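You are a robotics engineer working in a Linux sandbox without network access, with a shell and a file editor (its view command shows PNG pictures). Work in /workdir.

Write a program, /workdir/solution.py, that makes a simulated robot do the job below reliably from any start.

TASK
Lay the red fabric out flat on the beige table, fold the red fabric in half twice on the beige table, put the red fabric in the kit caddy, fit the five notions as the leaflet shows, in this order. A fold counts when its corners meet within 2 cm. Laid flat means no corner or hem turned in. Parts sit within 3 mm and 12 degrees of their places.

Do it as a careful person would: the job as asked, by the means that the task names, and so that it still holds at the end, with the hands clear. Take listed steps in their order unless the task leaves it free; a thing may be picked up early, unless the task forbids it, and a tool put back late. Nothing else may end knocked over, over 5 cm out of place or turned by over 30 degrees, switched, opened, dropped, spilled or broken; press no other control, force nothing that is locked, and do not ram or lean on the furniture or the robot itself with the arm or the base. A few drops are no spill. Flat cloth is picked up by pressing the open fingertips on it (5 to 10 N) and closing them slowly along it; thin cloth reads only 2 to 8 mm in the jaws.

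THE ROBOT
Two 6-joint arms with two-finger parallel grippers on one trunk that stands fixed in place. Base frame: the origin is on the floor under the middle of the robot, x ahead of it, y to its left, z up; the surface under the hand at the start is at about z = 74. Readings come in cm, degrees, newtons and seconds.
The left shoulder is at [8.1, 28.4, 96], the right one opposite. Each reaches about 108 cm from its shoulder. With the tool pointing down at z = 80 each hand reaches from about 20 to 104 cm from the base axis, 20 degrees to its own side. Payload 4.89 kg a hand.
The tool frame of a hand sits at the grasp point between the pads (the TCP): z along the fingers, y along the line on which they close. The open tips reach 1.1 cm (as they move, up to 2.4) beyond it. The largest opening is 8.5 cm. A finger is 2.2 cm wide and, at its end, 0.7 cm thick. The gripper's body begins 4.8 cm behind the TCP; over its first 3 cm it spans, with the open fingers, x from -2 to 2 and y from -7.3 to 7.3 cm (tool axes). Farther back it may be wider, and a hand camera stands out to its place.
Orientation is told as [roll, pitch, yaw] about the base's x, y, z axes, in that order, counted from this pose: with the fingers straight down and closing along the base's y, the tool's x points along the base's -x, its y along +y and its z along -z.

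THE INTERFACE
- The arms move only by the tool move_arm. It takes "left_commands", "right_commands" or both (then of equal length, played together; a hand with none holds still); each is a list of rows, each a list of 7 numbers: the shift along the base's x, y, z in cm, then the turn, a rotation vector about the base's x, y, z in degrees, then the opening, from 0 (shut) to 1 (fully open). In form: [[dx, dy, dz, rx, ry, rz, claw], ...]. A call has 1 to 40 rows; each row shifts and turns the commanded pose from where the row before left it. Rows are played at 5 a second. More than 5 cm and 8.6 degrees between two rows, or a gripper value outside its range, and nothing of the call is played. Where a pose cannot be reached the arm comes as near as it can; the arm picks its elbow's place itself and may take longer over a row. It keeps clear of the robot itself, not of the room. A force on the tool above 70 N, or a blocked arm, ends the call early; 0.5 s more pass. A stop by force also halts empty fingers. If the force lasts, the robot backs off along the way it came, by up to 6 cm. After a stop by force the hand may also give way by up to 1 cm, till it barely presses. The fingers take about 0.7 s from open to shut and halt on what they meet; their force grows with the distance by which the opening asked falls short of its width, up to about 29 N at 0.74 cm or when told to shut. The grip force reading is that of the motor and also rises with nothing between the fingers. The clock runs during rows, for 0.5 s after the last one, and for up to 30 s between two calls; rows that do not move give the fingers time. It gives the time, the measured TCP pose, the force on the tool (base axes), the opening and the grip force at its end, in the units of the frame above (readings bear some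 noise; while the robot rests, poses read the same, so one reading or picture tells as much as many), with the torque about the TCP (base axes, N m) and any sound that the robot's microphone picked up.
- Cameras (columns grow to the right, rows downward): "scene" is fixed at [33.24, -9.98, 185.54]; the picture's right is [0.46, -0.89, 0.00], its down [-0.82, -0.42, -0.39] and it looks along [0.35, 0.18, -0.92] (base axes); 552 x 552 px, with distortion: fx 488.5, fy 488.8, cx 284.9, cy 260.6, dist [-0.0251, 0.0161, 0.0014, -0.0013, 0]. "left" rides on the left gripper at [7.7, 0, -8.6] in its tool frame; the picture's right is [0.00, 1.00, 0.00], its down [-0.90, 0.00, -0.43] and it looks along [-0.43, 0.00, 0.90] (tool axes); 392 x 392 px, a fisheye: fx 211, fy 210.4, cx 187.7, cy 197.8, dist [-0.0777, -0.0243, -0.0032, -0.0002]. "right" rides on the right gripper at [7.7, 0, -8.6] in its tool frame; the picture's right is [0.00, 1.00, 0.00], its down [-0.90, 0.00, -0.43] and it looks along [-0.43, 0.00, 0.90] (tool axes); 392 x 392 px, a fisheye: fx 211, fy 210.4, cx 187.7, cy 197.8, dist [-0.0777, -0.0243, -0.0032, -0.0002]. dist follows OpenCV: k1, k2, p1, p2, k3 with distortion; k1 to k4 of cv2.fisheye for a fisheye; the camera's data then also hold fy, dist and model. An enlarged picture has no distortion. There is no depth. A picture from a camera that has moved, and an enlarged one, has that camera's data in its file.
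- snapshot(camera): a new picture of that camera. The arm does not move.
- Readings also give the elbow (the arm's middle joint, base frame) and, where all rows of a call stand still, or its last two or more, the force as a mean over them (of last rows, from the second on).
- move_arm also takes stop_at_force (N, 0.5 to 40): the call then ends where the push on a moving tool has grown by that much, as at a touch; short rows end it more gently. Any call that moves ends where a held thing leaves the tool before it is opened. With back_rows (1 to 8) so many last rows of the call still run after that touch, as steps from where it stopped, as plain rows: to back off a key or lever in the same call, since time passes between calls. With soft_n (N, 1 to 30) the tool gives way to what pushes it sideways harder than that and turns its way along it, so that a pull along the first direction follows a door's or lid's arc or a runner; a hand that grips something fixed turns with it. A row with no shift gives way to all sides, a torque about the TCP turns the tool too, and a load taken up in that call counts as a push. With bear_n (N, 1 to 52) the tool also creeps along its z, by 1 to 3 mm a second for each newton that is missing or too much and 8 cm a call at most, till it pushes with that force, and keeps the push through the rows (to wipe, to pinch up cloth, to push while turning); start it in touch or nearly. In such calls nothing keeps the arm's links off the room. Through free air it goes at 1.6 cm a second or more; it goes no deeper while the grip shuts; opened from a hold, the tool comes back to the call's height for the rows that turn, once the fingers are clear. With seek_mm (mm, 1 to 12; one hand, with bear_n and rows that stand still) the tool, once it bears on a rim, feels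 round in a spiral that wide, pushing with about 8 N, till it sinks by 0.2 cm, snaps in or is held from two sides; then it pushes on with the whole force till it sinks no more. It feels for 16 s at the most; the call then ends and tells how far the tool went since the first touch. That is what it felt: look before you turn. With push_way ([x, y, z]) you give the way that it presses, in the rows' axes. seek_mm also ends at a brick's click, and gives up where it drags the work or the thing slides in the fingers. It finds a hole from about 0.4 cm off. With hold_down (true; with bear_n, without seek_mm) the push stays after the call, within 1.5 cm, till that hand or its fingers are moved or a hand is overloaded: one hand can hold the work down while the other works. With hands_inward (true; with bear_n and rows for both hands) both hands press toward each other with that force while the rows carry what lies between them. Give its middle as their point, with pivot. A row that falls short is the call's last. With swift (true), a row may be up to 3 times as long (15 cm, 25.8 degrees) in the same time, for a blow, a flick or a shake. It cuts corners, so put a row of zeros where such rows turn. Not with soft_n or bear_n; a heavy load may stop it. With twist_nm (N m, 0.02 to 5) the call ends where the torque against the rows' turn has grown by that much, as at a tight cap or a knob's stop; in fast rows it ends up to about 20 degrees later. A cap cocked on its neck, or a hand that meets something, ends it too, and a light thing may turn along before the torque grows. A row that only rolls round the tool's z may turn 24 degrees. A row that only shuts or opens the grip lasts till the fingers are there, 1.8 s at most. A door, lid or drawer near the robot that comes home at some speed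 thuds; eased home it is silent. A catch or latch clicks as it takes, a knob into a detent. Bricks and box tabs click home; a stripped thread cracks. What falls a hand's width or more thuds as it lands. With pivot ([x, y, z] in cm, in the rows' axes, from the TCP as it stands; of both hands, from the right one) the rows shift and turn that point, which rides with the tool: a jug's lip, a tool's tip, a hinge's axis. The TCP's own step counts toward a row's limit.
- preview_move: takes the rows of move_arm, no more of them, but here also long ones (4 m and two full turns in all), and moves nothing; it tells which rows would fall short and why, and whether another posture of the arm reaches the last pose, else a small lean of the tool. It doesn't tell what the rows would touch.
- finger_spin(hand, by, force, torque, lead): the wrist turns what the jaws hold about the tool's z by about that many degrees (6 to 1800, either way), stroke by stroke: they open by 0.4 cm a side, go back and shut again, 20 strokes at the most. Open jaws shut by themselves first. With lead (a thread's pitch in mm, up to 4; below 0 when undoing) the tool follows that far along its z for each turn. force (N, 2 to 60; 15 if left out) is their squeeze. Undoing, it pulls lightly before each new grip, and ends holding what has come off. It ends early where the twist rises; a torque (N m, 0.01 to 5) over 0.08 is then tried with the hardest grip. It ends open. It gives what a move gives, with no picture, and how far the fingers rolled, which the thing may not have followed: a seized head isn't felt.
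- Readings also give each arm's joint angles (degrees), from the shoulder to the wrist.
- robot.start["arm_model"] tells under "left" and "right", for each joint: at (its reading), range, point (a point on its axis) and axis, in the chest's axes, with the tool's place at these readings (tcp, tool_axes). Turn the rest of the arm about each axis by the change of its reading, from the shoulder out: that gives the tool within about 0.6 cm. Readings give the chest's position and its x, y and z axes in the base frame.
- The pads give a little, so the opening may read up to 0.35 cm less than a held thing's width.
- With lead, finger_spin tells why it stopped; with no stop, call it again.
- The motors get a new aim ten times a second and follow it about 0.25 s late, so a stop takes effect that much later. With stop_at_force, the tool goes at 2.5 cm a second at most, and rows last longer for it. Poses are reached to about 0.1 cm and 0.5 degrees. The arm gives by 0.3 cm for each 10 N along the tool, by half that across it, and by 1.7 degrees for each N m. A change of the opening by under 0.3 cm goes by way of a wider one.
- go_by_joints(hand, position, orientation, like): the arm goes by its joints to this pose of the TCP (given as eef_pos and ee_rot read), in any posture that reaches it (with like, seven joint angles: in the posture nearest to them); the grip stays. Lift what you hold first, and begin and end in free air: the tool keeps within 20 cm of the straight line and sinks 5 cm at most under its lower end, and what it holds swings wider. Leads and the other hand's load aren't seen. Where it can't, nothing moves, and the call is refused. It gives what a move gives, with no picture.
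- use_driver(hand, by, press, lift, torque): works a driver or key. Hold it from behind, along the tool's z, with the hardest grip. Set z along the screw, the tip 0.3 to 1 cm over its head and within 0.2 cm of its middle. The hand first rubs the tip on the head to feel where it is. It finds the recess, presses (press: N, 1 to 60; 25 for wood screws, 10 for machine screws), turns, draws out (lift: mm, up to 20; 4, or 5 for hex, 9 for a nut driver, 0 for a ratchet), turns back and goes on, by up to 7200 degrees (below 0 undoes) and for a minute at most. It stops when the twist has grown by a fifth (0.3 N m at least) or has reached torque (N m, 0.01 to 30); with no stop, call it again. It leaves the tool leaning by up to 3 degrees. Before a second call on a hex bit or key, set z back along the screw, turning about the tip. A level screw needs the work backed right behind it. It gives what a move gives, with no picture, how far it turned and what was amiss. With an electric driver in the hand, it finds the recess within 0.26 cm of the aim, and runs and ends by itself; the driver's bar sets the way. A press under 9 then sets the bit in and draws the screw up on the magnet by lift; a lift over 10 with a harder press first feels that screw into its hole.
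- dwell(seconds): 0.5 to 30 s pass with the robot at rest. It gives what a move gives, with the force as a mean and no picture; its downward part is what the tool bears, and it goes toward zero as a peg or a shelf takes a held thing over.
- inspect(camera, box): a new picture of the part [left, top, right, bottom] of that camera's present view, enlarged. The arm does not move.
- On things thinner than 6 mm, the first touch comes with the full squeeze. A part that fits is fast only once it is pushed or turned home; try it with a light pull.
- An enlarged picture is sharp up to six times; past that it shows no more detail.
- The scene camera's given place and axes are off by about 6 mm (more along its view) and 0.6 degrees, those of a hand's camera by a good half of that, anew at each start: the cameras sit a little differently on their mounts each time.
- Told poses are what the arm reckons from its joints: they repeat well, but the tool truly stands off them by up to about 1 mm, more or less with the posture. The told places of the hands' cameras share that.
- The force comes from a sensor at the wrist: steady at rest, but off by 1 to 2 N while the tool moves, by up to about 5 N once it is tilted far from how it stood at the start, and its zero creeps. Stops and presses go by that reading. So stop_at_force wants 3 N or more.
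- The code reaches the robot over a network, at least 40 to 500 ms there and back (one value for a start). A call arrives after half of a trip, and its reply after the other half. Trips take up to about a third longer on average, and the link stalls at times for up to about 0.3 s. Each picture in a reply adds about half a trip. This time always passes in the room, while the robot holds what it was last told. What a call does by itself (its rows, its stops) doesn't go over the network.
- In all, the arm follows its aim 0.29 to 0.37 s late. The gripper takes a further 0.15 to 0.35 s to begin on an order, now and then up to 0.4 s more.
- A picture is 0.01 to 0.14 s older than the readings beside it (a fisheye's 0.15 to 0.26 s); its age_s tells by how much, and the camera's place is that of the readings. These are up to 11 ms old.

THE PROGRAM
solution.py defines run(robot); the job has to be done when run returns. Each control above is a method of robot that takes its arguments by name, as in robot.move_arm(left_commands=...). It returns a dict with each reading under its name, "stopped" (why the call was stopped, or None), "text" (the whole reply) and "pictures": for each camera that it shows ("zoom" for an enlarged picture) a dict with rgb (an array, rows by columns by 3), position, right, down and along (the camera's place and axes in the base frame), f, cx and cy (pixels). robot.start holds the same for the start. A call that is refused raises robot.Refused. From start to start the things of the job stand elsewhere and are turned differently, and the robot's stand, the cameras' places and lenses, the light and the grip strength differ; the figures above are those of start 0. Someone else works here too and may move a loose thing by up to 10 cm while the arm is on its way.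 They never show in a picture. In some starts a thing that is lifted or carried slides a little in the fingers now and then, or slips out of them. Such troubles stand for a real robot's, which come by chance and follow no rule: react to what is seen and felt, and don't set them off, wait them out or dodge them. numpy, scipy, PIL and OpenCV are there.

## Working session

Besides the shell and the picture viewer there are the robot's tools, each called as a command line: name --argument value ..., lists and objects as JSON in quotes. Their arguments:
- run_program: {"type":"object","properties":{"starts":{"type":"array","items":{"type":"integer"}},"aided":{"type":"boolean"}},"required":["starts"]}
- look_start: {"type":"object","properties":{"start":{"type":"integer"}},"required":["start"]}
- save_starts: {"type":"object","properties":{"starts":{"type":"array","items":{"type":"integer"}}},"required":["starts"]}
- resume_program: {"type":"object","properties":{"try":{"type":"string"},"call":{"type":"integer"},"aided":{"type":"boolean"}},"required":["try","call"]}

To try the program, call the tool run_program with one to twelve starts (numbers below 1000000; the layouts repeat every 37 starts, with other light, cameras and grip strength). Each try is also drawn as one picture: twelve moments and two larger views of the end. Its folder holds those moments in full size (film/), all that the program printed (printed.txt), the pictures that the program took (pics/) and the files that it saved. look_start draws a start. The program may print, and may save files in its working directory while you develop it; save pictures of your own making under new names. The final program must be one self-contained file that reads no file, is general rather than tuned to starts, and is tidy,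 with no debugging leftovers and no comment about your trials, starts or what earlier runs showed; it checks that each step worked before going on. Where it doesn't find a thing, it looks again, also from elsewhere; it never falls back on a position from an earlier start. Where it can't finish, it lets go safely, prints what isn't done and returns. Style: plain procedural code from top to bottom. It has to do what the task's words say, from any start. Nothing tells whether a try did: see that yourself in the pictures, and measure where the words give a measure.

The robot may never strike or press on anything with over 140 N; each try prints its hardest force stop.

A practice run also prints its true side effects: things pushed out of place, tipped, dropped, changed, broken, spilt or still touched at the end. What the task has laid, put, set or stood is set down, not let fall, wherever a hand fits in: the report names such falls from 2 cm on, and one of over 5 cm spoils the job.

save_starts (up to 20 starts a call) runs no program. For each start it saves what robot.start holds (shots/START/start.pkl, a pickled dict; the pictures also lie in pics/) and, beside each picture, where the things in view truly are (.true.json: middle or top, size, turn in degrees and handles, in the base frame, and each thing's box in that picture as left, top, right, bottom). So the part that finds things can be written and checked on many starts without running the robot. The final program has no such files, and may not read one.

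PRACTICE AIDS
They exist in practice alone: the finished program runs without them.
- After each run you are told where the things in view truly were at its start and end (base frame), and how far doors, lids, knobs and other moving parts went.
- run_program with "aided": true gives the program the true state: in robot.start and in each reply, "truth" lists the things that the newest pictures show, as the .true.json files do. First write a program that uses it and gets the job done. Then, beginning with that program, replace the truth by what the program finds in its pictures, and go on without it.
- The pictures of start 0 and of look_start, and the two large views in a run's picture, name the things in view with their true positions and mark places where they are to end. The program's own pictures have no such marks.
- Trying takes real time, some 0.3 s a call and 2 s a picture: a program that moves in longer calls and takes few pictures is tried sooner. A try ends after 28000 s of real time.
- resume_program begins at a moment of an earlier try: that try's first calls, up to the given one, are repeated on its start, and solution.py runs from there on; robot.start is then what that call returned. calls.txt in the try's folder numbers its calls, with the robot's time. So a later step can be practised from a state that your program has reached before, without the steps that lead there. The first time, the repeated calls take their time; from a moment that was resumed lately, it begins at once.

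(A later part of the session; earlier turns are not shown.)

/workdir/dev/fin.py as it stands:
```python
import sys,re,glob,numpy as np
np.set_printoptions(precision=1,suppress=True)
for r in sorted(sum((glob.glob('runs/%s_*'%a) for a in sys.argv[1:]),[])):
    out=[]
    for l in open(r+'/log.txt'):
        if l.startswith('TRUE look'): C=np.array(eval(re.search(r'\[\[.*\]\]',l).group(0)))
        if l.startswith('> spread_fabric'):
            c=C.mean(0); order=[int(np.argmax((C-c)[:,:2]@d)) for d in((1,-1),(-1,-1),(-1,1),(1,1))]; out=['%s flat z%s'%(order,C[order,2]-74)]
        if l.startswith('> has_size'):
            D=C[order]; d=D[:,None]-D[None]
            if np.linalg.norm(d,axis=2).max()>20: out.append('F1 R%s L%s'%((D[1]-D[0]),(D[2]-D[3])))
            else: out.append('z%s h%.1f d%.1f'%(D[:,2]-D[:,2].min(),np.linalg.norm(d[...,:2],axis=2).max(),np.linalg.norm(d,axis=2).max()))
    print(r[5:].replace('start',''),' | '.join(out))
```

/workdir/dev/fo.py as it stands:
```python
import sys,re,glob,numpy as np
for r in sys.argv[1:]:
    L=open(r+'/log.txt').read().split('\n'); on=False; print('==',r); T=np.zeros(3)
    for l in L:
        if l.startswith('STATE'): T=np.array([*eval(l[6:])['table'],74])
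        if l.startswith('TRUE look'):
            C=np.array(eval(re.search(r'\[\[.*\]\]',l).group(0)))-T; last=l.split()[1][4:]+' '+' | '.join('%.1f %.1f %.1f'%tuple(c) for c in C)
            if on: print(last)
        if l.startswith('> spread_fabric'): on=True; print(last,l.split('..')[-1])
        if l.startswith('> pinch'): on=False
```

```bash
cd /workdir; python3 dev/s.py 040 | grep -E "^==|!!"; python3 dev/fin.py 040; for s in 39 43; do echo == $s; grep -B6 -A3 -m1 "out of reach" runs/040_start$s/log.txt | cut -c1-260; grep -A14 -m1 Traceback runs/040_start$s/log.txt | grep File | sed 's/.*in //' | tr '\n' ' '; done; echo == 50; grep -n -B5 -A3 -E "70 N|above 70|stopped in row.*(limit|blocked|exceed)" runs/040_start50/log.txt | cut -c1-280
```

```text
== 040_start38 ready#66 r+ l+ H49 l+ H42 H41 FLAT #158 t268 [30:29.7 21:28.3 1.0 74.5]
== 040_start39 aside:chalk aside:tape ready#103 r+ 
  !! RuntimeError: a pose is out of reach @spread_fabric,spread_fabric,put_fabric_down,move
== 040_start40 aside:chalk ready#84 r+ l+ H44 l+ H37 H0 l+ H49 l+ H38 H38 r+ H49 r+ H42 H41 l+ H49 l+ H40 H41 FLAT #320 t633 [30:29.6 21:29.7 1.0 74.6]
== 040_start41 aside:thimble ready#81 r+ l- l+ H49 l+ H40 H40 r+ l+ H43 FLAT #268 t551 [30:29.5 21:29.9 1.0 74.5]
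== 040_start42 aside:pincushion nd_up:glue aside:glue ready#117 r+ l- l+ H49 l+ H42 H41 FLAT #217 t476 [30:29.6 21:29.7 0.99 75.2]
== 040_start43 aside:tape ready#81 r+ 
  !! RuntimeError: a pose is out of reach @spread_fabric,spread_fabric,put_fabric_down,move
== 040_start46 aside:glue aside:chalk ready#96 r+ l+ H49 l+ H39 H38 r+ l- l+ H49 l+ H42 H41 FLAT #310 t650 [30:29.4 21:29.5 0.98 75.2]
== 040_start48 aside:chalk ready#84 r+ l+ H43 l+ H42 H43 r+ H49 r+ H42 H43 FLAT #223 t416 [30:29.6 21:29.7 1.0 74.5]
== 040_start50 aside:tape ready#81 r+ l+ H49 l+ H42 H42 FLAT #200 t396 [30:29.7 21:29.6 1.0 74.6]
== 040_start51 aside:pincushion aside:chalk ready#99 r+ l+ H45 l+ H34 H34 r+ H49 r+ H42 H41 FLAT #231 t450 [30:29.6 21:29.5 1.0 74.7]
== 040_start53 aside:chalk aside:tape ready#96 r+ l+ H49 l+ H41 H40 FLAT #191 t346 [30:29.7 21:29.3 1.0 74.7]
== 040_start54 ?pin aside:pincushion ready#97 r+ l- l- l+ H49 l+ H35 H35 r+ H49 r+ H23 H23 l+ H41 l+ H42 H43 r+ l- l- l- l- l- l- l- l- l- l+ H41 l+ H42 H43 r+ H49 r+ H39 H40 FLAT #441 t930 [30:28.9 21:29.4 0.99 74.6]
040_38 [0, 3, 2, 1] flat z[0.1 0.1 0.1 0.1] | F1 R[0.3 0.4 0.2] L[1.5 1.3 0.5] | z[0.5 0.4 0.3 0. ] h2.3 d2.4 | z[0.9 0.9 0.8 0. ] h2.3 d2.5 | z[0.7 0.6 0.5 0. ] h2.4 d2.5
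040_39 
040_40 [0, 3, 2, 1] flat z[0.1 0.2 0.1 0.1] | F1 R[1.5 0.8 0.7] L[0.  0.2 0.2] | z[0.7 0.1 0.2 0. ] h2.2 d2.3 | z[0.8 0.7 0.7 0. ] h1.7 d1.9 | z[0.7 0.5 0.5 0. ] h1.6 d1.8
040_41 [0, 3, 2, 1] flat z[0.1 0.2 0.2 0.3] | F1 R[0.6 0.6 0.4] L[-0.2 -0.1  0.1] | z[0.8 0.3 0.1 0. ] h0.9 d1.2 | z[0.9 0.4 0.1 0. ] h0.8 d1.2 | z[0.8 0.4 0.1 0. ] h0.8 d1.1
040_42 [0, 3, 2, 1] flat z[0.1 0.9 0.3 0.1] | F1 R[-0.1 -0.3  0. ] L[-0.1 -0.6  0.5] | z[0.5 0.4 0.1 0. ] h1.5 d1.5 | z[0.9 0.8 0.5 0. ] h1.6 d1.8 | z[0.6 0.5 0.2 0. ] h1.6 d1.7
040_43 
040_46 [3, 0, 1, 2] flat z[1.  0.2 0.1 0.2] | F1 R[0.5 0.4 0.5] L[-0.1 -0.2  1.1] | z[0.4 0.4 0.3 0. ] h0.6 d0.6 | z[0.7 0.6 0.5 0. ] h0.9 d1.1 | z[0.6 0.4 0.4 0. ] h0.9 d1.1
040_48 [3, 0, 1, 2] flat z[0.1 0.1 0.1 0.3] | F1 R[0.3 0.3 0.1] L[-0.2 -1.   1.2] | z[0.9 0.6 0.6 0. ] h1.0 d1.0 | z[0.8 0.7 0.5 0. ] h0.9 d1.2 | z[0.9 0.6 0.5 0. ] h0.9 d1.3
040_50 [0, 3, 2, 1] flat z[0.1 0.6 0.1 0.1] | F1 R[0.7 0.6 0. ] L[-0.2 -0.2  0.5] | z[0.5 0.5 0.1 0. ] h1.3 d1.4 | z[0.7 0.6 0.2 0. ] h0.6 d0.9 | z[0.7 0.6 0.2 0. ] h0.6 d0.9
040_51 [0, 3, 2, 1] flat z[0.1 0.5 0.1 0.1] | F1 R[0.  0.2 0.1] L[ 1.4 -0.9  0.7] | z[1.1 0.4 0.3 0. ] h1.4 d1.7 | z[1.5 0.6 0.5 0. ] h1.5 d2.1 | z[1.1 0.5 0.3 0. ] h1.7 d2.1
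040_53 [0, 3, 2, 1] flat z[0.1 0.7 0.3 0.1] | F1 R[0.2 0.5 0. ] L[ 0.4 -0.1  0.4] | z[0.4 0.4 0.  0. ] h0.8 d0.9 | z[0.5 0.4 0.1 0. ] h0.7 d0.8 | z[0.5 0.5 0.1 0. ] h0.7 d0.9
040_54 [1, 2, 3, 0] flat z[0.1 0.1 0.1 0.1] | F1 R[0.2 0.3 0.7] L[0.  0.  0.7] | z[1.5 0.3 0.8 0. ] h1.5 d2.1 | z[1.8 0.5 0.9 0. ] h1.9 d2.6 | z[1.5 0.4 0.8 0. ] h1.6 d2.2
== 39
  #150 t=278 r14 [72.44, -19.89, 136.07] [-34.6, -14.9, 94.6] F[-1.9, 0.9, -0.3] o0.20
  #152 t=284 r26 [72.58, -54.81, 103.96] [-16.4, -7.6, 90.7] F[-1.1, 0.8, 0.1] o0.20
  #153 t=285 l1 [65.56, 33.22, 104.01] [0.0, 0.1, 0.0] F[-1.3, -0.6, -0.2] o8.52
  #155 t=289 l11 [73.56, -3.85, 99.9] [0.0, -0.1, 0.0] F[-0.7, -0.1, 0.1] o8.52
TRUE look#156 area 0 [[72.3, -55.1, 77.1], [70.0, -59.3, 59.0], [79.6, -47.6, 68.6], [73.2, -56.5, 101.7]] 30:24.7 21:17.9 32:34.9 01:18.7 31:42.9 02:13.5 0.13 103.5
> take_hem_end #156 t289 left -> False 
  #157 t=295 r40 [72.56, -9.59, 130.32] [-31.2, -13.5, 93.6] F[-2.8, -2.9, 1.7] o0.20 right hand out of reach, approached as far as the arm can: row 24 (row 24: the arm would meet the other arm; short by 0.7 cm and 0.0 degrees) the left wrist leant on somethin
Traceback (most recent call last):
  File "solution.py", line 1478, in guarded
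    try: return f(*a)
guarded put_fabric_away fold_fabric spread_fabric g spread_fabric == 43
  #128 t=238 r14 [62.22, -24.98, 135.97] [-34.4, -14.8, 94.6] F[1.0, 2.2, -1.5] o0.27
  #130 t=244 r26 [62.37, -59.96, 104.09] [-16.6, -7.5, 91.5] F[0.5, 1.5, -1.0] o0.27
  #131 t=245 l1 [55.39, 28.06, 104.01] [0.0, -0.1, 0.2] F[-0.1, -0.2, 0.1] o8.47
  #133 t=249 l11 [63.33, -8.99, 99.96] [-0.2, 0.3, -0.3] F[-0.4, -0.2, 0.0] o8.47
TRUE look#134 area 0 [[59.5, -58.1, 78.7], [56.1, -60.1, 58.1], [61.6, -55.2, 67.1], [63.1, -61.5, 101.5]] 30:23.3 21:11.6 32:35.0 01:21.0 31:44.0 02:12.1 0.13 104.5
> take_hem_end #134 t249 left -> False 
  #135 t=255 r40 [62.37, -14.93, 130.27] [-31.1, -13.5, 93.2] F[0.2, -7.4, 0.6] o0.27 right hand out of reach, approached as far as the arm can: row 24 (row 24: the arm would meet the other arm; short by 0.8 cm and 0.0 degrees) the left wrist leant on somethin
Traceback (most recent call last):
  File "solution.py", line 1478, in guarded
    try: return f(*a)
guarded put_fabric_away fold_fabric spread_fabric g spread_fabric == 50
123-  #162 t=297 l9 [67.75, 2.75, 76.52] [-0.1, 0.0, -45.1] F[0.3, -0.2, 1.1] o0.00 stopped in row 7 (left hand): the force on the tool changed by as much as was asked; the commanded pose now lies on the row's line, as far along as th
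124-  #163 t=300 l13 [69.86, 4.83, 76.53] [-0.1, 0.0, -45.1] F[0.3, -0.1, 3.1] o0.00
125-  #164 t=305 r19 [44.33, -36.69, 77.72] [0.0, 0.0, -45.1] F[-0.2, -0.9, 1.2] o0.00
126-  #165 t=307 r9 [44.41, -36.74, 76.5] [0.0, 0.0, -45.1] F[-0.1, -1.0, 0.4] o0.00 stopped in row 8 (right hand): the force on the tool changed by as much as was asked; the commanded pose now lies on the row's line, as far along as t
127-  #166 t=312 r13 [42.26, -38.76, 76.59] [0.0, 0.1, -45.1] F[1.2, -0.6, 2.7] o0.00
128:  #167 t=314 l19 [58.31, 3.83, 88.14] [0.1, -0.4, -4.8] F[-0.4, -0.4, 0.5] o0.00 stops so far: 1, the hardest at 70 N stopped in row 10 (right hand): the force on the tool passed its limit at 70 N (the readings are from after the stop); the commanded pose is now the m
129:  #168 t=318 l12 [50.65, 33.01, 103.96] [-0.2, 0.0, -0.3] F[0.4, -0.6, -0.3] o8.51 r12 [42.39, -38.79, 90.14] [0.0, 0.0, -45.1] F[0.7, -0.8, 0.7] o0.00 stops so far: 1, the hardest at 70 N
130:  #170 t=321 r9 [60.47, -19.0, 103.99] [0.0, -0.1, -0.2] F[0.3, -0.1, 1.3] o8.51 stops so far: 1, the hardest at 70 N
131-TRUE look#171 area 1354 [[70.8, -40.0, 74.1], [70.8, 5.8, 74.1], [41.3, 5.6, 74.1], [41.1, -39.7, 74.6]] 30:29.7 21:29.5 32:45.3 01:45.8 31:54.3 02:54.3 1.0 74.6
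132:  #172 t=325 r11 [66.89, -37.89, 77.85] [0.1, 0.0, 45.1] F[0.4, -0.8, 0.5] o0.00 stops so far: 1, the hardest at 70 N
133:  #173 t=327 r10 [66.95, -37.78, 76.51] [0.1, 0.0, 45.1] F[1.8, -0.3, 1.2] o0.00 stops so far: 1, the hardest at 70 N stopped in row 8 (right hand): the force on the tool changed by as much as was asked; the commanded pose now lies on the row's line, as far along as t
134:  #174 t=331 l14 [67.02, 3.63, 77.78] [0.0, 0.0, -44.9] F[0.2, -0.3, 0.4] o0.00 stops so far: 1, the hardest at 70 N
135:  #175 t=333 l9 [67.07, 3.63, 76.55] [0.0, 0.0, -44.9] F[-0.3, -0.5, 0.7] o0.00 stops so far: 1, the hardest at 70 N stopped in row 7 (left hand): the force on the tool changed by as much as was asked; the commanded pose now lies on the row's line, as far along as th
136:  #176 t=334 l3 [66.87, 3.9, 76.53] [0.0, -0.2, -44.9] F[0.6, -1.9, 4.3] o0.00 r3 [66.98, -37.91, 76.49] [0.1, 0.0, 45.1] F[-0.5, 0.1, 3.4] o0.00 stops so far: 1, the hardest at 70 N
137:  #177 t=336 l2 [66.89, 4.04, 80.37] [0.0, -0.1, -44.9] F[0.2, -0.3, -1.0] o0.00 r2 [66.93, -37.92, 80.31] [0.1, 0.0, 45.1] F[1.1, -0.8, 0.3] o0.00 stops so far: 1, the hardest at 70 N
138:  #178 t=339 l12 [50.48, 32.97, 104.03] [0.0, -0.2, 0.3] F[0.2, -0.2, -0.2] o8.51 r12 [66.97, -37.87, 90.01] [0.1, 0.0, 45.1] F[0.3, -1.0, 0.4] o0.00 stops so far: 1, the hardest at 70 N
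139:  #180 t=342 r8 [60.51, -19.03, 104.07] [0.1, 0.0, 0.1] F[0.3, -0.5, 0.8] o8.51 stops so far: 1, the hardest at 70 N
140-TRUE look#181 area 1352 [[70.8, -39.9, 74.1], [70.7, 6.0, 74.1], [41.3, 5.5, 74.1], [41.1, -39.7, 74.6]] 30:29.7 21:29.4 32:45.2 01:45.9 31:54.5 02:54.1 1.0 74.7
141:  #182 t=345 r9 [50.6, -52.9, 103.96] [0.1, 0.0, 0.2] F[0.3, -1.0, 0.4] o8.51 stops so far: 1, the hardest at 70 N
142:  #183 t=349 l14 [67.63, 2.92, 77.73] [0.0, 0.3, -44.7] F[-0.2, -0.5, 0.4] o0.00 stops so far: 1, the hardest at 70 N
143:  #184 t=351 l9 [67.68, 2.93, 76.51] [0.0, 0.3, -44.7] F[0.2, 0.2, 1.4] o0.00 stops so far: 1, the hardest at 70 N stopped in row 7 (left hand): the force on the tool changed by as much as was asked; the commanded pose now lies on the row's line, as far along as th
144:  #185 t=355 r12 [67.82, -36.57, 77.8] [-0.1, 0.1, 45.1] F[0.4, -0.8, 0.6] o0.00 stops so far: 1, the hardest at 70 N
145:  #186 t=357 r9 [67.92, -36.63, 76.49] [-0.1, 0.1, 45.1] F[0.3, -0.9, 2.2] o0.00 stops so far: 1, the hardest at 70 N stopped in row 7 (right hand): the force on the tool changed by as much as was asked; the commanded pose now lies on the row's line, as far along as t
146:  #187 t=360 r13 [70.03, -38.76, 76.46] [-0.1, 0.1, 45.1] F[-0.7, -0.9, 3.8] o0.00 stops so far: 1, the hardest at 70 N
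147:  #188 t=363 l8 [67.64, 2.91, 77.77] [0.1, 0.1, -44.7] F[0.1, -0.2, 0.1] o0.00 stops so far: 1, the hardest at 70 N
148:  #189 t=365 l9 [67.61, 2.93, 76.55] [0.1, 0.1, -44.7] F[-0.2, -0.1, 0.9] o0.00 stops so far: 1, the hardest at 70 N stopped in row 7 (left hand): the force on the tool changed by as much as was asked; the commanded pose now lies on the row's line, as far along as th
149:  #190 t=368 l13 [69.79, 5.1, 76.51] [0.1, 0.1, -44.7] F[-0.9, 0.2, 4.0] o0.00 stops so far: 1, the hardest at 70 N
150:  #191 t=373 r19 [44.45, -36.69, 77.76] [-0.2, 0.1, -44.8] F[-0.3, -0.8, 1.0] o0.00 stops so far: 1, the hardest at 70 N
151:  #192 t=375 r9 [44.51, -36.74, 76.48] [-0.1, 0.1, -44.8] F[0.2, -0.9, 2.2] o0.00 stops so far: 1, the hardest at 70 N stopped in row 7 (right hand): the force on the tool changed by as much as was asked; the commanded pose now lies on the row's line, as far along as t
152:  #193 t=379 r13 [42.39, -38.92, 76.52] [-0.1, 0.1, -44.8] F[2.0, -1.4, 3.0] o0.00 stops so far: 1, the hardest at 70 N
153:  #194 t=383 l19 [44.32, 2.82, 77.75] [-0.2, -0.1, 45.4] F[-0.5, 0.1, 0.4] o0.00 stops so far: 1, the hardest at 70 N
154:  #195 t=386 l9 [44.38, 2.81, 76.54] [-0.2, -0.1, 45.4] F[-0.2, 0.1, 0.6] o0.00 stops so far: 1, the hardest at 70 N stopped in row 7 (left hand): the force on the tool changed by as much as was asked; the commanded pose now lies on the row's line, as far along as th
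155:  #196 t=389 l13 [42.24, 4.87, 76.51] [-0.2, -0.1, 45.4] F[-1.0, 0.0, 6.9] o0.00 stops so far: 1, the hardest at 70 N
156:  #197 t=393 l12 [50.5, 33.06, 103.86] [0.1, -0.1, 0.2] F[-0.1, -0.8, 0.2] o8.51 r12 [42.38, -39.02, 90.0] [-0.1, 0.1, -44.8] F[0.0, -0.5, 0.9] o0.00 stops so far: 1, the hardest at 70 N
157:  #199 t=396 r9 [60.5, -18.94, 103.93] [-0.1, 0.0, 0.0] F[0.7, -1.2, 0.9] o8.51 stops so far: 1, the hardest at 70 N
158-TRUE look#200 area 1354 [[70.8, -39.9, 74.1], [70.7, 5.9, 74.1], [41.1, 5.4, 74.1], [41.1, -39.7, 74.6]] 30:29.7 21:29.6 32:45.1 01:45.8 31:54.4 02:54.2 1.0 74.6
159-> spread_fabric #200 t396 -> .. [[56.05, -16.89], 0.23, 29.28, 45.49]
160:  #201 t=400 r12 [45.07, -37.7, 77.84] [0.1, 0.0, 44.9] F[0.0, -1.2, 0.3] o0.00 stops so far: 1, the hardest at 70 N
161:  #202 t=402 r10 [45.09, -37.72, 76.51] [0.1, 0.0, 44.9] F[0.1, -0.8, 2.3] o0.00 stops so far: 1, the hardest at 70 N stopped in row 8 (right hand): the force on the tool changed by as much as was asked; the commanded pose now lies on the row's line, as far along as t
162:  #203 t=406 l13 [44.87, 3.8, 77.8] [-0.2, -0.1, -45.0] F[-0.1, -0.3, 0.2] o0.00 stops so far: 1, the hardest at 70 N
163:  #204 t=408 l9 [44.96, 3.77, 76.51] [-0.2, -0.1, -45.0] F[-0.3, -0.4, 0.9] o0.00 stops so far: 1, the hardest at 70 N stopped in row 7 (left hand): the force on the tool changed by as much as was asked; the commanded pose now lies on the row's line, as far along as th
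164:  #205 t=410 l8 [40.51, 4.02, 76.51] [-0.1, -0.4, -45.0] F[1.6, -0.4, 4.6] o0.00 r8 [40.36, -38.02, 76.5] [0.1, -0.1, 44.9] F[1.8, -0.5, 4.4] o0.00 stops so far: 1, the hardest at 70 N
165:  #206 t=412 l2 [40.45, 4.02, 80.39] [-0.2, -0.2, -45.0] F[0.2, -0.6, -0.3] o0.00 r2 [40.38, -38.02, 80.35] [0.1, 0.0, 44.9] F[0.0, -0.8, 0.6] o0.00 stops so far: 1, the hardest at 70 N
166:  #207 t=415 l11 [50.47, 33.15, 103.96] [-0.2, 0.1, -0.1] F[-0.3, -0.2, -0.4] o8.47 r11 [40.34, -38.01, 90.04] [0.1, 0.0, 44.9] F[-0.2, -1.7, 0.4] o0.00 stops so far: 1, the hardest at 70 N
167:  #209 t=418 r9 [60.54, -18.93, 103.95] [-0.2, 0.1, -0.2] F[0.6, -1.5, 1.2] o8.51 stops so far: 1, the hardest at 70 N
168-TRUE look#210 area 1353 [[66.2, -40.1, 74.1], [66.4, 5.6, 74.1], [36.8, 5.4, 73.8], [36.5, -39.8, 74.8]] 30:29.7 21:29.6 32:45.2 01:45.7 31:54.4 02:54.2 1.0 74.8
169:  #211 t=421 l9 [50.57, 33.03, 104.05] [0.0, 0.1, -0.1] F[0.2, -0.1, 0.1] o8.47 r9 [50.55, -52.99, 104.02] [0.2, 0.0, -0.1] F[0.2, -1.5, 0.6] o8.51 stops so far: 1, the hardest at 70 N
170-  preview right hand would fall short: row 4, 5, 6, 7, 8, 9, 10, 11, 12, 13, 14 (row 4: the arm would meet the robot's body; short by 4.4 cm and 13.0 degrees; another posture of th
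171-  preview right hand would fall short: row 4, 5, 6, 7, 8, 9, 10, 11, 12, 13, 14 (row 4: the arm would meet the robot's body; short by 4.2 cm and 12.0 degrees; another posture of th
172-  preview right hand would fall short: row 4, 5, 6, 7, 8, 9, 10, 11, 12, 13, 14 (row 4: the arm would meet the robot's body; short by 3.7 cm and 12.0 degrees; another posture of th
--
182-  preview right hand would fall short: row 4, 5, 6, 7, 8, 9, 10, 11, 12, 13, 14 (row 4: the arm would meet the robot's body; short by 0.6 cm and 2.0 degrees; another posture of the
183-  preview right hand would fall short: row 4, 5, 6, 7, 8, 9, 10, 11, 12 (row 4: the arm would meet the robot's body; short by 8.0 cm and 22.0 degrees; another posture of the arm re
184-  preview right hand would fall short: row 5, 6, 7, 8, 9, 10, 11, 12, 13 (row 5: the arm would meet the robot's body; short by 7.9 cm and 25.0 degrees; another posture of the arm r
185-  preview right hand would fall short: row 5, 6, 7, 8, 11 (row 5: the arm would meet the robot's body; short by 5.8 cm and 16.0 degrees; another posture of the arm reaches the last
186-  preview right hand would fall short: row 5, 6, 7, 8, 9, 10, 11, 12, 13 (row 5: the arm would meet the robot's body; short by 6.3 cm and 20.0 degrees; another posture of the arm r
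187:  #231 t=430 l20 [35.21, 2.38, 80.37] [45.5, 0.1, -89.9] F[0.6, 0.5, 0.7] o6.00 r20 [36.08, -36.48, 80.36] [-39.1, 37.6, 63.6] F[0.9, -0.7, -1.5] o6.00 stops so far: 1, the hardest at 70 N
< truncated lines 108-188 >
...5, 29.97, 97.13] [0.0, 0.2, 0.2] F[-0.1, -0.4, 0.6] o8.47 stops so far: 1, the hardest at 70 N
269-TRUE look#321 area 343 [[63.7, 19.2, 75.8], [63.1, 19.1, 75.1], [63.1, 19.3, 75.3], [63.3, 19.3, 75.7]] 30:0.4 21:0.3 32:0.4 01:0.9 31:0.7 02:0.8 0.26 76.6
270-> has_size #321 t652 .. 23.0 15.0 -> True [[23.18, 15.9], [91.2, 22.42, 14.75], 343.48]
271-> lies_in_tray #321 t652 .. -> True 
272:  #323 t=656 l11 [45.61, 14.04, 84.98] [0.0, 0.0, -0.2] F[0.3, 0.0, 0.7] o8.47 stops so far: 1, the hardest at 70 N
273:  #326 t=659 l5 [45.43, 26.09, 84.98] [0.0, 0.0, -0.2] F[-0.7, -0.2, 0.3] o8.47 stops so far: 1, the hardest at 70 N
274-> sight_notion #327 t659 tape measure -> [[45.4, 19.97, 75.98], 0.29] [[-0.1, 0.07, 0.58], 0, None]
275-> plan_grip #327 t659 tape measure [45.4, 19.97, 75.98] 0.29 -> [1.82, [[45.4, 19.97, 77.5], [0.0, 0.0, 90.0], 6.2], 3.21] 
276:  #328 t=663 l15 [45.47, 19.96, 80.06] [0.2, -0.2, 90.3] F[-0.1, 0.4, 0.5] o6.19 stops so far: 1, the hardest at 70 N
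277:  #329 t=665 l5 [45.5, 19.95, 77.83] [0.2, -0.2, 90.3] F[0.3, 0.3, 0.9] o6.19 stops so far: 1, the hardest at 70 N
278:  #330 t=666 l2 [45.33, 19.92, 77.47] [-0.3, 0.0, 89.8] F[0.2, 0.1, 0.9] o6.19 stops so far: 1, the hardest at 70 N
279:  #331 t=667 l2 [45.38, 20.03, 77.5] [0.4, 0.2, 90.3] F[0.1, -0.4, 0.6] o6.19 stops so far: 1, the hardest at 70 N
280:  #332 t=668 l2 [45.46, 19.99, 77.49] [-0.3, 0.0, 89.8] F[0.1, -0.1, 0.4] o6.19 stops so far: 1, the hardest at 70 N
281:  #333 t=671 l5 [45.46, 19.98, 77.52] [-0.3, 0.0, 89.8] F[-0.3, 0.0, 2.9] o5.00 stops so far: 1, the hardest at 70 N
282:  #334 t=676 l19 [55.46, 32.74, 80.53] [0.1, -0.2, 89.8] F[-0.2, -0.1, 0.3] o5.00 stops so far: 1, the hardest at 70 N
283:  #335 t=677 l2 [55.55, 32.71, 80.61] [0.1, -0.2, 89.8] F[0.1, 0.4, 0.5] o5.00 stops so far: 1, the hardest at 70 N
284:  #336 t=682 l22 [55.64, 32.75, 78.3] [0.0, -0.1, 89.9] F[0.4, 0.1, 1.0] o5.00 stops so far: 1, the hardest at 70 N stopped in row 19 (left hand): the force on the tool changed by as much as was asked; the commanded pose now lies on the row's line, as far along as t
285-> insert #336 t682 tape measure 3.21 -> True [1.09, 5.0]
286:  #337 t=683 l3 [55.64, 32.75, 78.3] [0.0, -0.1, 89.9] F[0.1, -0.1, 0.9] o5.68 stops so far: 1, the hardest at 70 N
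287:  #338 t=685 l4 [55.61, 32.75, 81.36] [0.0, -0.1, 89.9] F[0.3, 0.0, 0.3] o5.68 stops so far: 1, the hardest at 70 N
288:  #339 t=686 l2 [55.56, 32.74, 85.96] [-0.1, -0.1, 89.9] F[-0.2, -0.2, 0.1] o5.68 stops so far: 1, the hardest at 70 N
289:  #341 t=690 l14 [66.05, 32.03, 103.93] [0.1, 0.0, 0.3] F[-0.3, -0.2, 0.4] o8.51 stops so far: 1, the hardest at 70 N
290:  #344 t=694 l14 [55.5, 26.04, 86.12] [-0.1, 0.1, 89.9] F[-0.1, 0.2, 0.5] o8.51 stops so far: 1, the hardest at 70 N
291:  #347 t=697 l6 [55.44, 40.94, 85.96] [-0.1, 0.1, 89.9] F[0.4, -0.1, 0.5] o8.51 stops so far: 1, the hardest at 70 N
292-> find_caddy #348 t697 -> None [-10.61, 0.04, -0.04]
293:  #350 t=701 l14 [55.73, 26.81, 85.03] [0.1, 0.3, 0.2] F[0.3, 0.1, 0.6] o8.51 stops so far: 1, the hardest at 70 N
294:  #353 t=704 l5 [55.65, 38.73, 84.93] [0.1, -0.3, -0.3] F[0.1, -0.2, 0.2] o8.51 stops so far: 1, the hardest at 70 N
295-> sight_notion #354 t704 tape measure -> [[55.55, 32.73, 77.2], 1.2] [[-0.15, 0.03, 1.0], 0, None]
296-> seat tape [0.04, 3.2] -> 
297-> sits_in_seat #354 t704 tape measure -> True 
298-> fit_notion #354 t704 tape measure -> None 
299:  #356 t=706 l5 [47.3, 31.08, 85.04] [0.1, 0.2, 0.2] F[0.1, -0.1, 0.4] o8.51 stops so far: 1, the hardest at 70 N
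300:  #359 t=709 l5 [47.3, 43.03, 85.0] [-0.1, -0.2, 0.1] F[0.1, -0.4, 0.6] o8.51 stops so far: 1, the hardest at 70 N
301-> sight_notion #360 t709 pincushion -> [[47.12, 37.13, 78.37], 0.29] [[-0.08, 0.03, 2.07], 0, None]
302-> plan_grip #360 t709 pincushion [47.12, 37.13, 78.37] 0.29 -> [1.13, [[47.12, 37.13, 77.59], [0.0, 0.0, 30.0], 6.0], 3.3] 
303:  #361 t=712 l7 [47.09, 37.15, 80.07] [0.1, 0.0, 29.9] F[0.1, -0.1, 1.0] o6.04 stops so far: 1, the hardest at 70 N
304:  #362 t=713 l5 [47.15, 37.1, 77.87] [0.1, 0.0, 29.9] F[0.0, -0.4, 0.8] o6.04 stops so far: 1, the hardest at 70 N
305:  #363 t=715 l2 [47.16, 37.1, 77.61] [0.1, 0.0, 29.9] F[-0.1, 0.0, 1.0] o6.04 stops so far: 1, the hardest at 70 N
306:  #364 t=717 l5 [47.16, 37.1, 77.63] [0.1, 0.0, 29.9] F[0.0, 0.0, 3.4] o4.77 stops so far: 1, the hardest at 70 N
307:  #365 t=722 l20 [55.53, 39.88, 80.67] [-0.2, -0.1, 90.1] F[-0.3, -0.2, 0.7] o4.77 stops so far: 1, the hardest at 70 N
308:  #366 t=723 l2 [55.62, 39.82, 80.67] [-0.2, -0.1, 90.1] F[0.1, -0.1, 0.5] o4.77 stops so far: 1, the hardest at 70 N
309:  #367 t=728 l22 [55.66, 39.83, 78.46] [-0.2, -0.1, 90.1] F[0.0, -0.5, 1.9] o4.77 stops so far: 1, the hardest at 70 N stopped in row 20 (left hand): the force on the tool changed by as much as was asked; the commanded pose now lies on the row's line, as far along as t
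310-> insert #367 t728 pincushion 3.3 -> True [1.16, 4.77]
311:  #368 t=730 l3 [55.66, 39.84, 78.46] [0.0, 0.4, 90.1] F[0.1, 0.0, 0.8] o5.43 stops so far: 1, the hardest at 70 N
312:  #369 t=732 l4 [55.66, 39.83, 81.46] [0.0, 0.3, 90.1] F[0.0, -0.3, 0.4] o5.43 stops so far: 1, the hardest at 70 N
313:  #370 t=733 l2 [55.61, 39.83, 85.95] [0.0, 0.3, 90.1] F[0.2, -0.1, 0.5] o5.43 stops so far: 1, the hardest at 70 N
314:  #372 t=737 l14 [66.03, 32.04, 103.98] [-0.1, -0.3, -0.1] F[0.4, 0.0, 0.3] o8.51 stops so far: 1, the hardest at 70 N
315:  #375 t=741 l14 [55.47, 26.06, 85.95] [0.2, -0.2, 89.9] F[0.1, -0.5, 0.8] o8.51 stops so far: 1, the hardest at 70 N
316:  #378 t=744 l6 [55.49, 40.96, 86.0] [-0.1, 0.5, 89.9] F[0.1, -0.1, 1.0] o8.51 stops so far: 1, the hardest at 70 N
317-> find_caddy #379 t744 -> None [-10.62, 0.04, -0.09]
318:  #381 t=748 l14 [55.65, 33.9, 85.07] [0.1, -0.1, 0.2] F[0.2, 0.6, 0.5] o8.51 stops so far: 1, the hardest at 70 N
319:  #384 t=750 l5 [55.67, 45.89, 85.01] [0.0, -0.1, 0.2] F[0.1, -0.5, 0.9] o8.51 stops so far: 1, the hardest at 70 N
320-> sight_notion #385 t750 pincushion -> [[55.53, 39.87, 79.18], 1.18] [[-0.07, -0.03, 2.08], 0, None]
321-> seat pincushion [0.07, 5.18] -> 
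322-> sits_in_seat #385 t750 pincushion -> True 
323-> fit_notion #385 t750 pincushion -> None 
324:  #387 t=752 l3 [58.17, 47.4, 84.95] [0.0, -0.1, -0.3] F[0.1, -0.1, 0.8] o8.51 stops so far: 1, the hardest at 70 N
325:  #390 t=755 l5 [58.07, 59.42, 85.02] [-0.3, -0.1, 0.2] F[0.2, -0.4, 0.6] o8.51 stops so far: 1, the hardest at 70 N
326-> sight_notion #391 t755 chalk liner -> [[58.15, 53.49, 76.08], 0.0] [[-0.15, -0.01, -0.92], 0, None]
327-> plan_grip #391 t755 chalk liner [58.15, 53.49, 76.08] 0.0 -> [6.2, [[58.15, 53.49, 79.0], [0.0, 0.0, 90.0], 2.7], 5.0] 
328:  #392 t=759 l15 [58.17, 53.51, 81.49] [0.3, 0.2, 89.9] F[0.4, -0.3, 1.0] o2.72 stops so far: 1, the hardest at 70 N
329:  #393 t=761 l5 [58.16, 53.58, 79.28] [0.2, 0.2, 89.9] F[0.4, 0.0, 0.9] o2.72 stops so far: 1, the hardest at 70 N
330:  #394 t=762 l2 [58.19, 53.46, 79.08] [0.2, 0.2, 89.9] F[0.3, -0.1, 0.4] o2.72 stops so far: 1, the hardest at 70 N
331:  #395 t=764 l2 [58.11, 53.49, 78.96] [0.0, -0.2, 89.9] F[0.5, -0.1, 0.9] o2.72 stops so far: 1, the hardest at 70 N
332:  #396 t=766 l5 [58.11, 53.48, 78.96] [0.0, -0.2, 89.9] F[0.3, 0.2, 0.8] o1.48 stops so far: 1, the hardest at 70 N
333:  #397 t=774 l35 [55.58, 22.96, 82.39] [-0.4, 0.1, 89.9] F[0.2, -0.1, 0.5] o1.48 stops so far: 1, the hardest at 70 N
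334:  #398 t=776 l2 [55.59, 22.96, 82.39] [0.1, -0.2, 89.9] F[0.2, 0.0, 0.7] o1.48 stops so far: 1, the hardest at 70 N
335:  #399 t=780 l22 [55.62, 22.96, 80.06] [0.1, -0.2, 89.9] F[0.5, 0.0, 1.3] o1.48 stops so far: 1, the hardest at 70 N stopped in row 19 (left hand): the force on the tool changed by as much as was asked; the commanded pose now lies on the row's line, as far along as t
336-> insert #399 t780 chalk liner 5.0 -> True [1.06, 1.48]
337:  #400 t=782 l3 [55.62, 22.96, 80.06] [0.1, -0.2, 89.9] F[0.3, 0.0, 1.1] o2.07 stops so far: 1, the hardest at 70 N
338:  #401 t=784 l4 [55.6, 22.99, 83.01] [0.1, -0.2, 89.9] F[0.2, -0.1, 0.5] o2.07 stops so far: 1, the hardest at 70 N
339:  #402 t=785 l1 [55.62, 22.96, 86.0] [0.0, -0.2, 89.9] F[0.2, -0.4, 0.4] o2.07 stops so far: 1, the hardest at 70 N
340:  #404 t=789 l14 [65.95, 31.94, 104.01] [0.1, 0.1, 0.2] F[0.1, -0.1, -0.1] o8.51 stops so far: 1, the hardest at 70 N
341:  #407 t=793 l14 [55.55, 25.98, 86.07] [0.1, 0.1, 90.0] F[0.5, 0.1, 0.8] o8.51 stops so far: 1, the hardest at 70 N
342:  #410 t=796 l6 [55.55, 41.03, 85.99] [-0.1, -0.1, 90.0] F[0.1, 0.1, 0.2] o8.51 stops so far: 1, the hardest at 70 N
343-> find_caddy #411 t796 -> None [-10.61, 0.03, -0.13]
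344:  #413 t=800 l14 [55.63, 16.84, 85.01] [0.1, -0.2, 0.1] F[0.1, -0.1, 0.8] o8.51 stops so far: 1, the hardest at 70 N
345:  #416 t=803 l5 [55.6, 29.05, 85.0] [0.0, 0.4, -0.1] F[0.4, -0.5, 0.5] o8.51 stops so far: 1, the hardest at 70 N
346-> sight_notion #417 t803 chalk liner -> [[55.44, 22.98, 77.52], 1.52] [[-0.16, 0.08, -0.58], 0, None]
347-> seat chalk [0.14, 3.52] -> 
348-> sits_in_seat #417 t803 chalk liner -> True 
349-> fit_notion #417 t803 chalk liner -> None 
350:  #419 t=805 l6 [40.8, 27.65, 85.0] [0.0, -0.1, -0.1] F[0.3, -0.3, 0.5] o8.51 stops so far: 1, the hardest at 70 N
351:  #422 t=808 l5 [40.65, 39.63, 85.01] [-0.1, -0.1, -0.1] F[0.1, -0.3, 0.6] o8.51 stops so far: 1, the hardest at 70 N
352-> sight_notion #423 t808 glue pen -> [[40.51, 33.55, 76.35], 0.15] [[0.01, 0.05, -1.55], 0, None]
353-> plan_grip #423 t808 glue pen [40.51, 33.55, 76.35] 0.15 -> [4.03, [[40.51, 33.55, 79.93], [0.0, 0.0, 90.0], 3.2], 5.78] 
354:  #424 t=812 l14 [40.53, 33.47, 82.42] [0.2, 0.1, 90.2] F[0.4, -0.4, 1.3] o3.15 stops so far: 1, the hardest at 70 N
355:  #425 t=814 l5 [40.51, 33.58, 80.16] [0.2, 0.1, 90.2] F[0.5, -0.6, 0.8] o3.15 stops so far: 1, the hardest at 70 N
356:  #426 t=815 l2 [40.54, 33.59, 79.95] [0.2, 0.1, 90.2] F[0.2, -0.2, 0.7] o3.15 stops so far: 1, the hardest at 70 N
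357:  #427 t=818 l5 [40.53, 33.58, 79.96] [0.0, -0.3, 89.7] F[0.4, -0.3, 0.8] o1.99 stops so far: 1, the hardest at 70 N
358:  #428 t=825 l30 [55.6, 27.02, 83.18] [-0.3, 0.4, 90.2] F[0.4, -0.3, 0.8] o1.99 stops so far: 1, the hardest at 70 N
359:  #429 t=826 l2 [55.59, 27.01, 83.18] [0.2, 0.2, 89.7] F[0.5, -0.2, 0.8] o1.99 stops so far: 1, the hardest at 70 N
360:  #430 t=831 l22 [55.68, 27.01, 80.77] [0.0, -0.3, 89.7] F[0.7, 0.1, 1.1] o1.99 stops so far: 1, the hardest at 70 N stopped in row 20 (left hand): the force on the tool changed by as much as was asked; the commanded pose now lies on the row's line, as far along as t
361-> insert #430 t831 glue pen 5.78 -> True [0.99, 1.99]
362:  #431 t=833 l3 [55.67, 27.01, 80.77] [0.0, -0.3, 89.7] F[0.5, 0.0, 0.9] o2.56 stops so far: 1, the hardest at 70 N
363:  #432 t=835 l4 [55.6, 27.0, 83.78] [0.0, -0.3, 89.7] F[0.3, -0.2, 0.2] o2.56 stops so far: 1, the hardest at 70 N
364:  #433 t=836 l1 [55.63, 27.01, 85.98] [0.0, -0.3, 89.7] F[0.2, -0.5, 0.2] o2.56 stops so far: 1, the hardest at 70 N
365:  #435 t=840 l14 [65.9, 31.98, 103.96] [0.3, 0.0, 0.2] F[0.2, -0.3, 0.4] o8.51 stops so far: 1, the hardest at 70 N
366:  #438 t=844 l14 [55.49, 26.03, 85.96] [-0.1, -0.1, 89.9] F[0.6, 0.0, 0.9] o8.51 stops so far: 1, the hardest at 70 N
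367:  #441 t=846 l6 [55.5, 40.97, 86.03] [0.2, 0.1, 89.8] F[0.4, -0.4, 0.9] o8.51 stops so far: 1, the hardest at 70 N
368-> find_caddy #442 t846 -> None [-10.62, 0.04, -0.12]
369:  #444 t=851 l14 [55.7, 21.07, 84.91] [-0.2, 0.0, 0.3] F[0.3, -0.1, 0.8] o8.51 stops so far: 1, the hardest at 70 N
370:  #447 t=853 l5 [55.7, 33.03, 85.02] [0.3, 0.2, -0.2] F[0.4, -0.6, 0.7] o8.51 stops so far: 1, the hardest at 70 N
371-> sight_notion #448 t853 glue pen -> [[55.47, 26.87, 77.74], 1.44] [[-0.23, -0.13, -0.96], 0, None]
372-> seat glue [0.2, 3.74] -> 
373-> sits_in_seat #448 t853 glue pen -> True 
374-> fit_notion #448 t853 glue pen -> None 
375:  #450 t=856 l5 [48.07, 24.84, 85.0] [0.0, -0.2, -0.2] F[0.5, 0.2, 0.4] o8.51 stops so far: 1, the hardest at 70 N
376:  #453 t=858 l5 [48.13, 36.85, 84.99] [-0.4, 0.0, 0.3] F[0.4, -0.7, 0.9] o8.51 stops so far: 1, the hardest at 70 N
377-> sight_notion #454 t858 thimble -> [[48.05, 30.85, 75.31], 0.29] [[-0.15, 0.05, -0.09], 0, None]
378-> plan_grip #454 t858 thimble [48.05, 30.85, 75.31] 0.29 -> [1.07, [[48.05, 30.85, 77.12], [0.0, 0.0, 30.0], 3.2], 2.83] 
379:  #455 t=861 l7 [48.04, 30.86, 79.61] [0.3, -0.1, 29.9] F[0.4, -0.2, 0.7] o3.15 stops so far: 1, the hardest at 70 N
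380:  #456 t=863 l5 [48.05, 30.83, 77.43] [0.3, -0.1, 29.9] F[0.0, -0.3, 0.9] o3.15 stops so far: 1, the hardest at 70 N
381:  #457 t=864 l2 [48.05, 30.83, 77.14] [0.0, 0.3, 29.9] F[0.2, -0.6, 1.3] o3.15 stops so far: 1, the hardest at 70 N
382:  #458 t=867 l5 [48.05, 30.83, 77.13] [0.1, 0.3, 29.9] F[0.2, -0.4, 0.9] o1.88 stops so far: 1, the hardest at 70 N
383:  #459 t=874 l35 [55.51, 19.08, 81.69] [-0.2, -0.1, 90.2] F[0.2, -0.3, 1.0] o1.88 stops so far: 1, the hardest at 70 N
384:  #460 t=876 l2 [55.58, 19.04, 81.78] [-0.2, -0.1, 89.7] F[0.1, -0.5, 0.6] o1.88 stops so far: 1, the hardest at 70 N
385:  #461 t=881 l25 [55.58, 19.0, 79.04] [-0.2, -0.1, 89.7] F[0.6, -0.7, 1.1] o1.88 stops so far: 1, the hardest at 70 N stopped in row 22 (left hand): the force on the tool changed by as much as was asked; the commanded pose now lies on the row's line, as far along as t
386-> insert #461 t881 thimble 2.83 -> True [2.21, 1.88]
387:  #462 t=883 l3 [55.62, 19.08, 79.04] [-0.2, -0.1, 89.7] F[0.0, 0.0, 0.9] o2.56 stops so far: 1, the hardest at 70 N
388:  #463 t=884 l4 [55.57, 19.03, 81.97] [-0.2, -0.1, 89.7] F[0.3, -0.2, 0.5] o2.56 stops so far: 1, the hardest at 70 N
389:  #464 t=885 l1 [55.58, 19.05, 86.06] [-0.2, -0.1, 89.7] F[0.3, -0.2, 0.6] o2.56 stops so far: 1, the hardest at 70 N
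390:  #466 t=889 l14 [66.02, 32.0, 104.0] [0.2, 0.2, 0.3] F[0.0, -0.3, 0.6] o8.47 stops so far: 1, the hardest at 70 N
391:  #469 t=894 l14 [55.5, 25.99, 86.07] [-0.1, -0.2, 89.7] F[0.5, -0.2, 0.8] o8.47 stops so far: 1, the hardest at 70 N
392:  #472 t=896 l6 [55.48, 41.02, 85.95] [0.0, -0.2, 90.2] F[0.4, -0.2, 0.6] o8.47 stops so far: 1, the hardest at 70 N
393-> find_caddy #473 t896 -> None [-10.63, 0.06, -0.1]
394:  #475 t=900 l14 [55.57, 12.9, 84.94] [-0.1, 0.4, 0.1] F[0.5, -0.3, 0.8] o8.47 stops so far: 1, the hardest at 70 N
395:  #478 t=903 l5 [55.63, 25.0, 85.0] [0.2, 0.0, -0.1] F[0.1, -0.2, 0.6] o8.47 stops so far: 1, the hardest at 70 N
396-> sight_notion #479 t903 thimble -> [[55.44, 19.16, 77.27], 2.2] [[-0.16, 0.06, -0.03], 0, None]
397-> seat thimble [0.15, 3.27] -> 
398-> sits_in_seat #479 t903 thimble -> True 
399-> fit_notion #479 t903 thimble -> None 
400:  #480 t=906 l7 [55.57, 25.07, 99.0] [0.2, -0.1, -0.1] F[0.2, 0.0, 0.7] o8.47 stops so far: 1, the hardest at 70 N
401:  #481 t=907 r1 [50.54, -52.91, 103.99] [0.0, 0.1, 0.0] F[0.4, -0.7, 0.7] o8.47 stops so far: 1, the hardest at 70 N
402-real 1304.3 sim 906.6
```

```bash
cd /workdir && python3 dev/fo.py runs/040_start{38,40,42,51,54}; grep "^TRUE look" runs/040_start38/log.txt | sed -n 4,9p | cut -c6-115
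```

```text
== runs/040_start38
#158 32.2 5.0 0.1 | 31.8 49.3 0.1 | 3.6 51.4 0.1 | 2.5 6.0 0.1  [[56.6, -11.7], -1.67, 29.54, 45.37]
#168 27.9 5.1 0.1 | 26.4 49.3 0.1 | -1.9 50.8 0.0 | -1.6 5.2 -0.7
#186 27.8 5.1 0.1 | 26.4 49.3 0.1 | 27.8 50.6 1.1 | 28.0 5.5 0.5
#199 27.8 5.1 0.1 | 26.4 49.3 0.1 | 27.9 50.6 0.6 | 28.1 5.5 0.3
#207 27.8 -1.6 -0.5 | 26.7 42.7 0.1 | 28.3 43.9 0.6 | 28.1 -1.2 -0.1
#220 28.0 44.3 0.6 | 26.8 42.5 0.0 | 28.3 43.8 0.4 | 28.0 44.5 0.5
#228 28.0 44.3 0.5 | 26.8 42.5 0.0 | 28.3 43.8 0.3 | 28.0 44.5 0.4
#246 -2.2 49.2 0.1 | -0.3 48.5 -1.0 | -1.7 49.5 -0.1 | -2.4 49.2 0.0
#259 24.6 63.7 2.0 | 25.9 65.4 1.1 | 24.5 64.0 1.9 | 24.7 63.4 2.0
#266 24.6 63.7 1.8 | 25.9 65.4 1.1 | 24.5 64.0 1.6 | 24.7 63.3 1.7
== runs/040_start40
#320 32.0 5.1 0.1 | 32.0 50.6 0.1 | 2.3 50.8 0.1 | 2.4 5.2 0.2  [[60.85, -22.31], -0.02, 29.34, 45.33]
#331 28.0 5.3 0.1 | 27.8 51.0 0.1 | -1.5 50.9 -1.0 | -1.3 5.3 -1.0
#355 27.2 5.0 0.1 | 27.8 50.7 0.1 | 27.8 50.8 0.7 | 27.9 6.0 1.7
#368 27.5 4.8 0.1 | 27.8 50.7 0.1 | 27.8 50.9 0.3 | 29.0 5.6 0.8
#376 26.8 -1.8 -0.7 | 28.4 43.9 0.1 | 28.4 44.1 0.3 | 28.3 -1.3 1.0
#389 26.5 45.1 1.2 | 28.4 43.9 0.1 | 28.3 44.2 0.4 | 28.1 44.7 0.2
#397 26.6 45.1 0.8 | 28.4 43.9 0.1 | 28.3 44.2 0.3 | 28.1 44.8 0.2
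#415 -2.4 47.8 0.7 | -1.1 49.6 0.0 | -1.5 49.5 0.3 | -2.0 49.3 0.2
#419 -2.4 47.8 0.7 | -1.1 49.6 0.0 | -1.5 49.5 0.3 | -2.0 49.3 0.2
#432 25.9 63.8 1.9 | 24.4 64.6 1.1 | 24.4 64.4 1.8 | 24.6 64.1 1.8
#439 25.8 63.8 1.8 | 24.4 64.6 1.1 | 24.4 64.4 1.6 | 24.5 64.1 1.6
== runs/040_start42
#217 31.5 4.8 0.1 | 31.9 50.4 0.1 | 2.2 50.1 0.3 | 1.9 4.5 0.9  [[70.29, -7.59], -0.21, 29.1, 45.57]
#227 27.7 5.2 0.1 | 28.2 50.9 0.1 | -1.3 50.6 -0.8 | -2.0 5.0 0.4
#240 27.6 5.3 0.1 | 28.2 50.8 0.1 | 28.1 50.1 0.7 | 27.4 5.1 0.1
#253 27.6 5.3 0.1 | 28.2 50.8 0.1 | 28.1 50.2 0.6 | 27.5 5.0 0.1
#261 28.0 -1.1 0.0 | 28.4 44.6 0.1 | 28.2 44.0 0.6 | 27.8 -1.4 0.1
#274 28.7 43.4 0.6 | 28.4 44.4 0.1 | 28.2 43.9 0.2 | 28.0 44.7 0.6
#282 28.7 43.4 0.6 | 28.4 44.4 0.1 | 28.2 43.9 0.2 | 28.0 44.7 0.5
#300 -1.5 49.8 0.4 | -2.1 49.4 -1.3 | -1.9 49.4 -0.2 | -2.7 49.2 0.1
#313 23.9 64.7 2.0 | 24.8 63.4 1.1 | 24.9 63.7 1.6 | 24.7 63.6 1.9
#320 23.9 64.7 1.7 | 24.8 63.4 1.1 | 24.9 63.7 1.3 | 24.7 63.6 1.6
== runs/040_start51
#231 32.4 5.4 0.1 | 31.9 51.0 0.1 | 2.4 51.0 0.1 | 2.8 5.4 0.5  [[71.1, -21.54], 0.31, 29.44, 45.6]
#241 27.9 4.9 0.1 | 27.7 50.5 0.1 | -1.7 50.6 -0.8 | -1.9 5.1 -0.2
#257 27.8 5.1 0.1 | 26.9 50.8 0.1 | 28.3 49.9 0.9 | 27.8 5.3 0.2
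#270 27.9 5.1 0.1 | 27.0 50.8 0.1 | 28.4 49.9 0.8 | 27.9 5.3 0.2
#278 28.0 -1.4 -0.5 | 26.7 44.3 0.1 | 28.1 43.5 0.7 | 28.0 -1.3 -0.2
#291 27.7 43.9 1.4 | 26.7 44.4 0.1 | 27.9 43.8 0.5 | 27.6 44.5 0.5
#299 27.9 44.0 1.2 | 26.7 44.4 0.1 | 28.0 43.8 0.4 | 27.8 44.5 0.5
#317 -2.1 49.4 1.1 | -2.0 48.1 -1.1 | -1.9 49.4 0.3 | -2.6 49.3 0.3
#331 24.8 64.0 2.6 | 26.3 63.7 1.1 | 25.1 63.9 1.6 | 24.9 63.5 1.7
#338 24.7 64.0 2.2 | 26.4 63.6 1.1 | 25.1 63.8 1.4 | 25.0 63.4 1.6
== runs/040_start54
#441 32.3 50.3 0.1 | 31.9 5.0 0.1 | 2.5 5.4 0.1 | 3.4 50.7 0.1  [[71.14, -21.85], -0.65, 29.15, 45.26]
#451 27.5 50.3 0.1 | 27.6 5.0 0.1 | -2.0 5.1 -0.3 | -1.3 50.5 -0.7
#467 27.6 50.3 0.1 | 27.6 5.0 0.1 | 27.9 5.5 1.2 | 27.6 50.1 1.1
#480 27.7 50.3 0.1 | 27.7 5.0 0.1 | 27.9 5.3 0.8 | 27.7 50.3 0.8
#488 27.8 44.0 0.1 | 27.7 -1.1 -0.9 | 28.0 -1.2 0.7 | 27.8 43.9 0.9
#501 27.9 44.0 0.1 | 27.8 42.1 2.1 | 28.3 43.2 0.5 | 27.8 43.8 0.9
#509 27.9 44.0 0.1 | 28.0 42.5 1.6 | 28.3 43.2 0.4 | 27.9 43.9 0.9
#527 -1.7 49.3 -1.3 | -0.9 49.4 1.7 | -1.6 49.7 0.3 | -2.3 49.3 0.1
#541 25.4 63.3 1.1 | 24.8 65.1 2.9 | 24.5 64.2 1.6 | 25.1 63.4 2.0
#548 25.3 63.3 1.1 | 24.7 64.8 2.6 | 24.5 64.2 1.5 | 25.1 63.3 1.9
look#98 area 845 [[43.5, -22.8, 74.1], [69.4, 12.8, 74.3], [46.2, -3.4, 74.1], [67.6, -37.9, 77.5]] 30:28.6 21
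look#122 area 1276 [[64.9, -35.2, 74.1], [62.8, 8.9, 74.1], [35.6, 9.8, 74.3], [36.9, -34.2, 71.6]] 30:28.1 21
look#129 area 1254 [[64.9, -35.2, 74.1], [62.8, 8.9, 74.1], [35.6, 9.3, 73.3], [36.9, -34.2, 71.6]] 30:28.1 21
look#139 area 1359 [[70.8, -34.9, 74.1], [70.3, 9.3, 74.1], [42.3, 11.5, 74.1], [41.1, -34.0, 74.1]] 30:29.7 2
look#158 area 1359 [[70.8, -34.9, 74.1], [70.4, 9.4, 74.1], [42.2, 11.5, 74.1], [41.1, -33.9, 74.1]] 30:29.7 2
look#168 area 1357 [[66.5, -34.8, 74.1], [65.0, 9.4, 74.1], [36.7, 10.9, 74.0], [37.0, -34.7, 73.3]] 30:29.5 2
```

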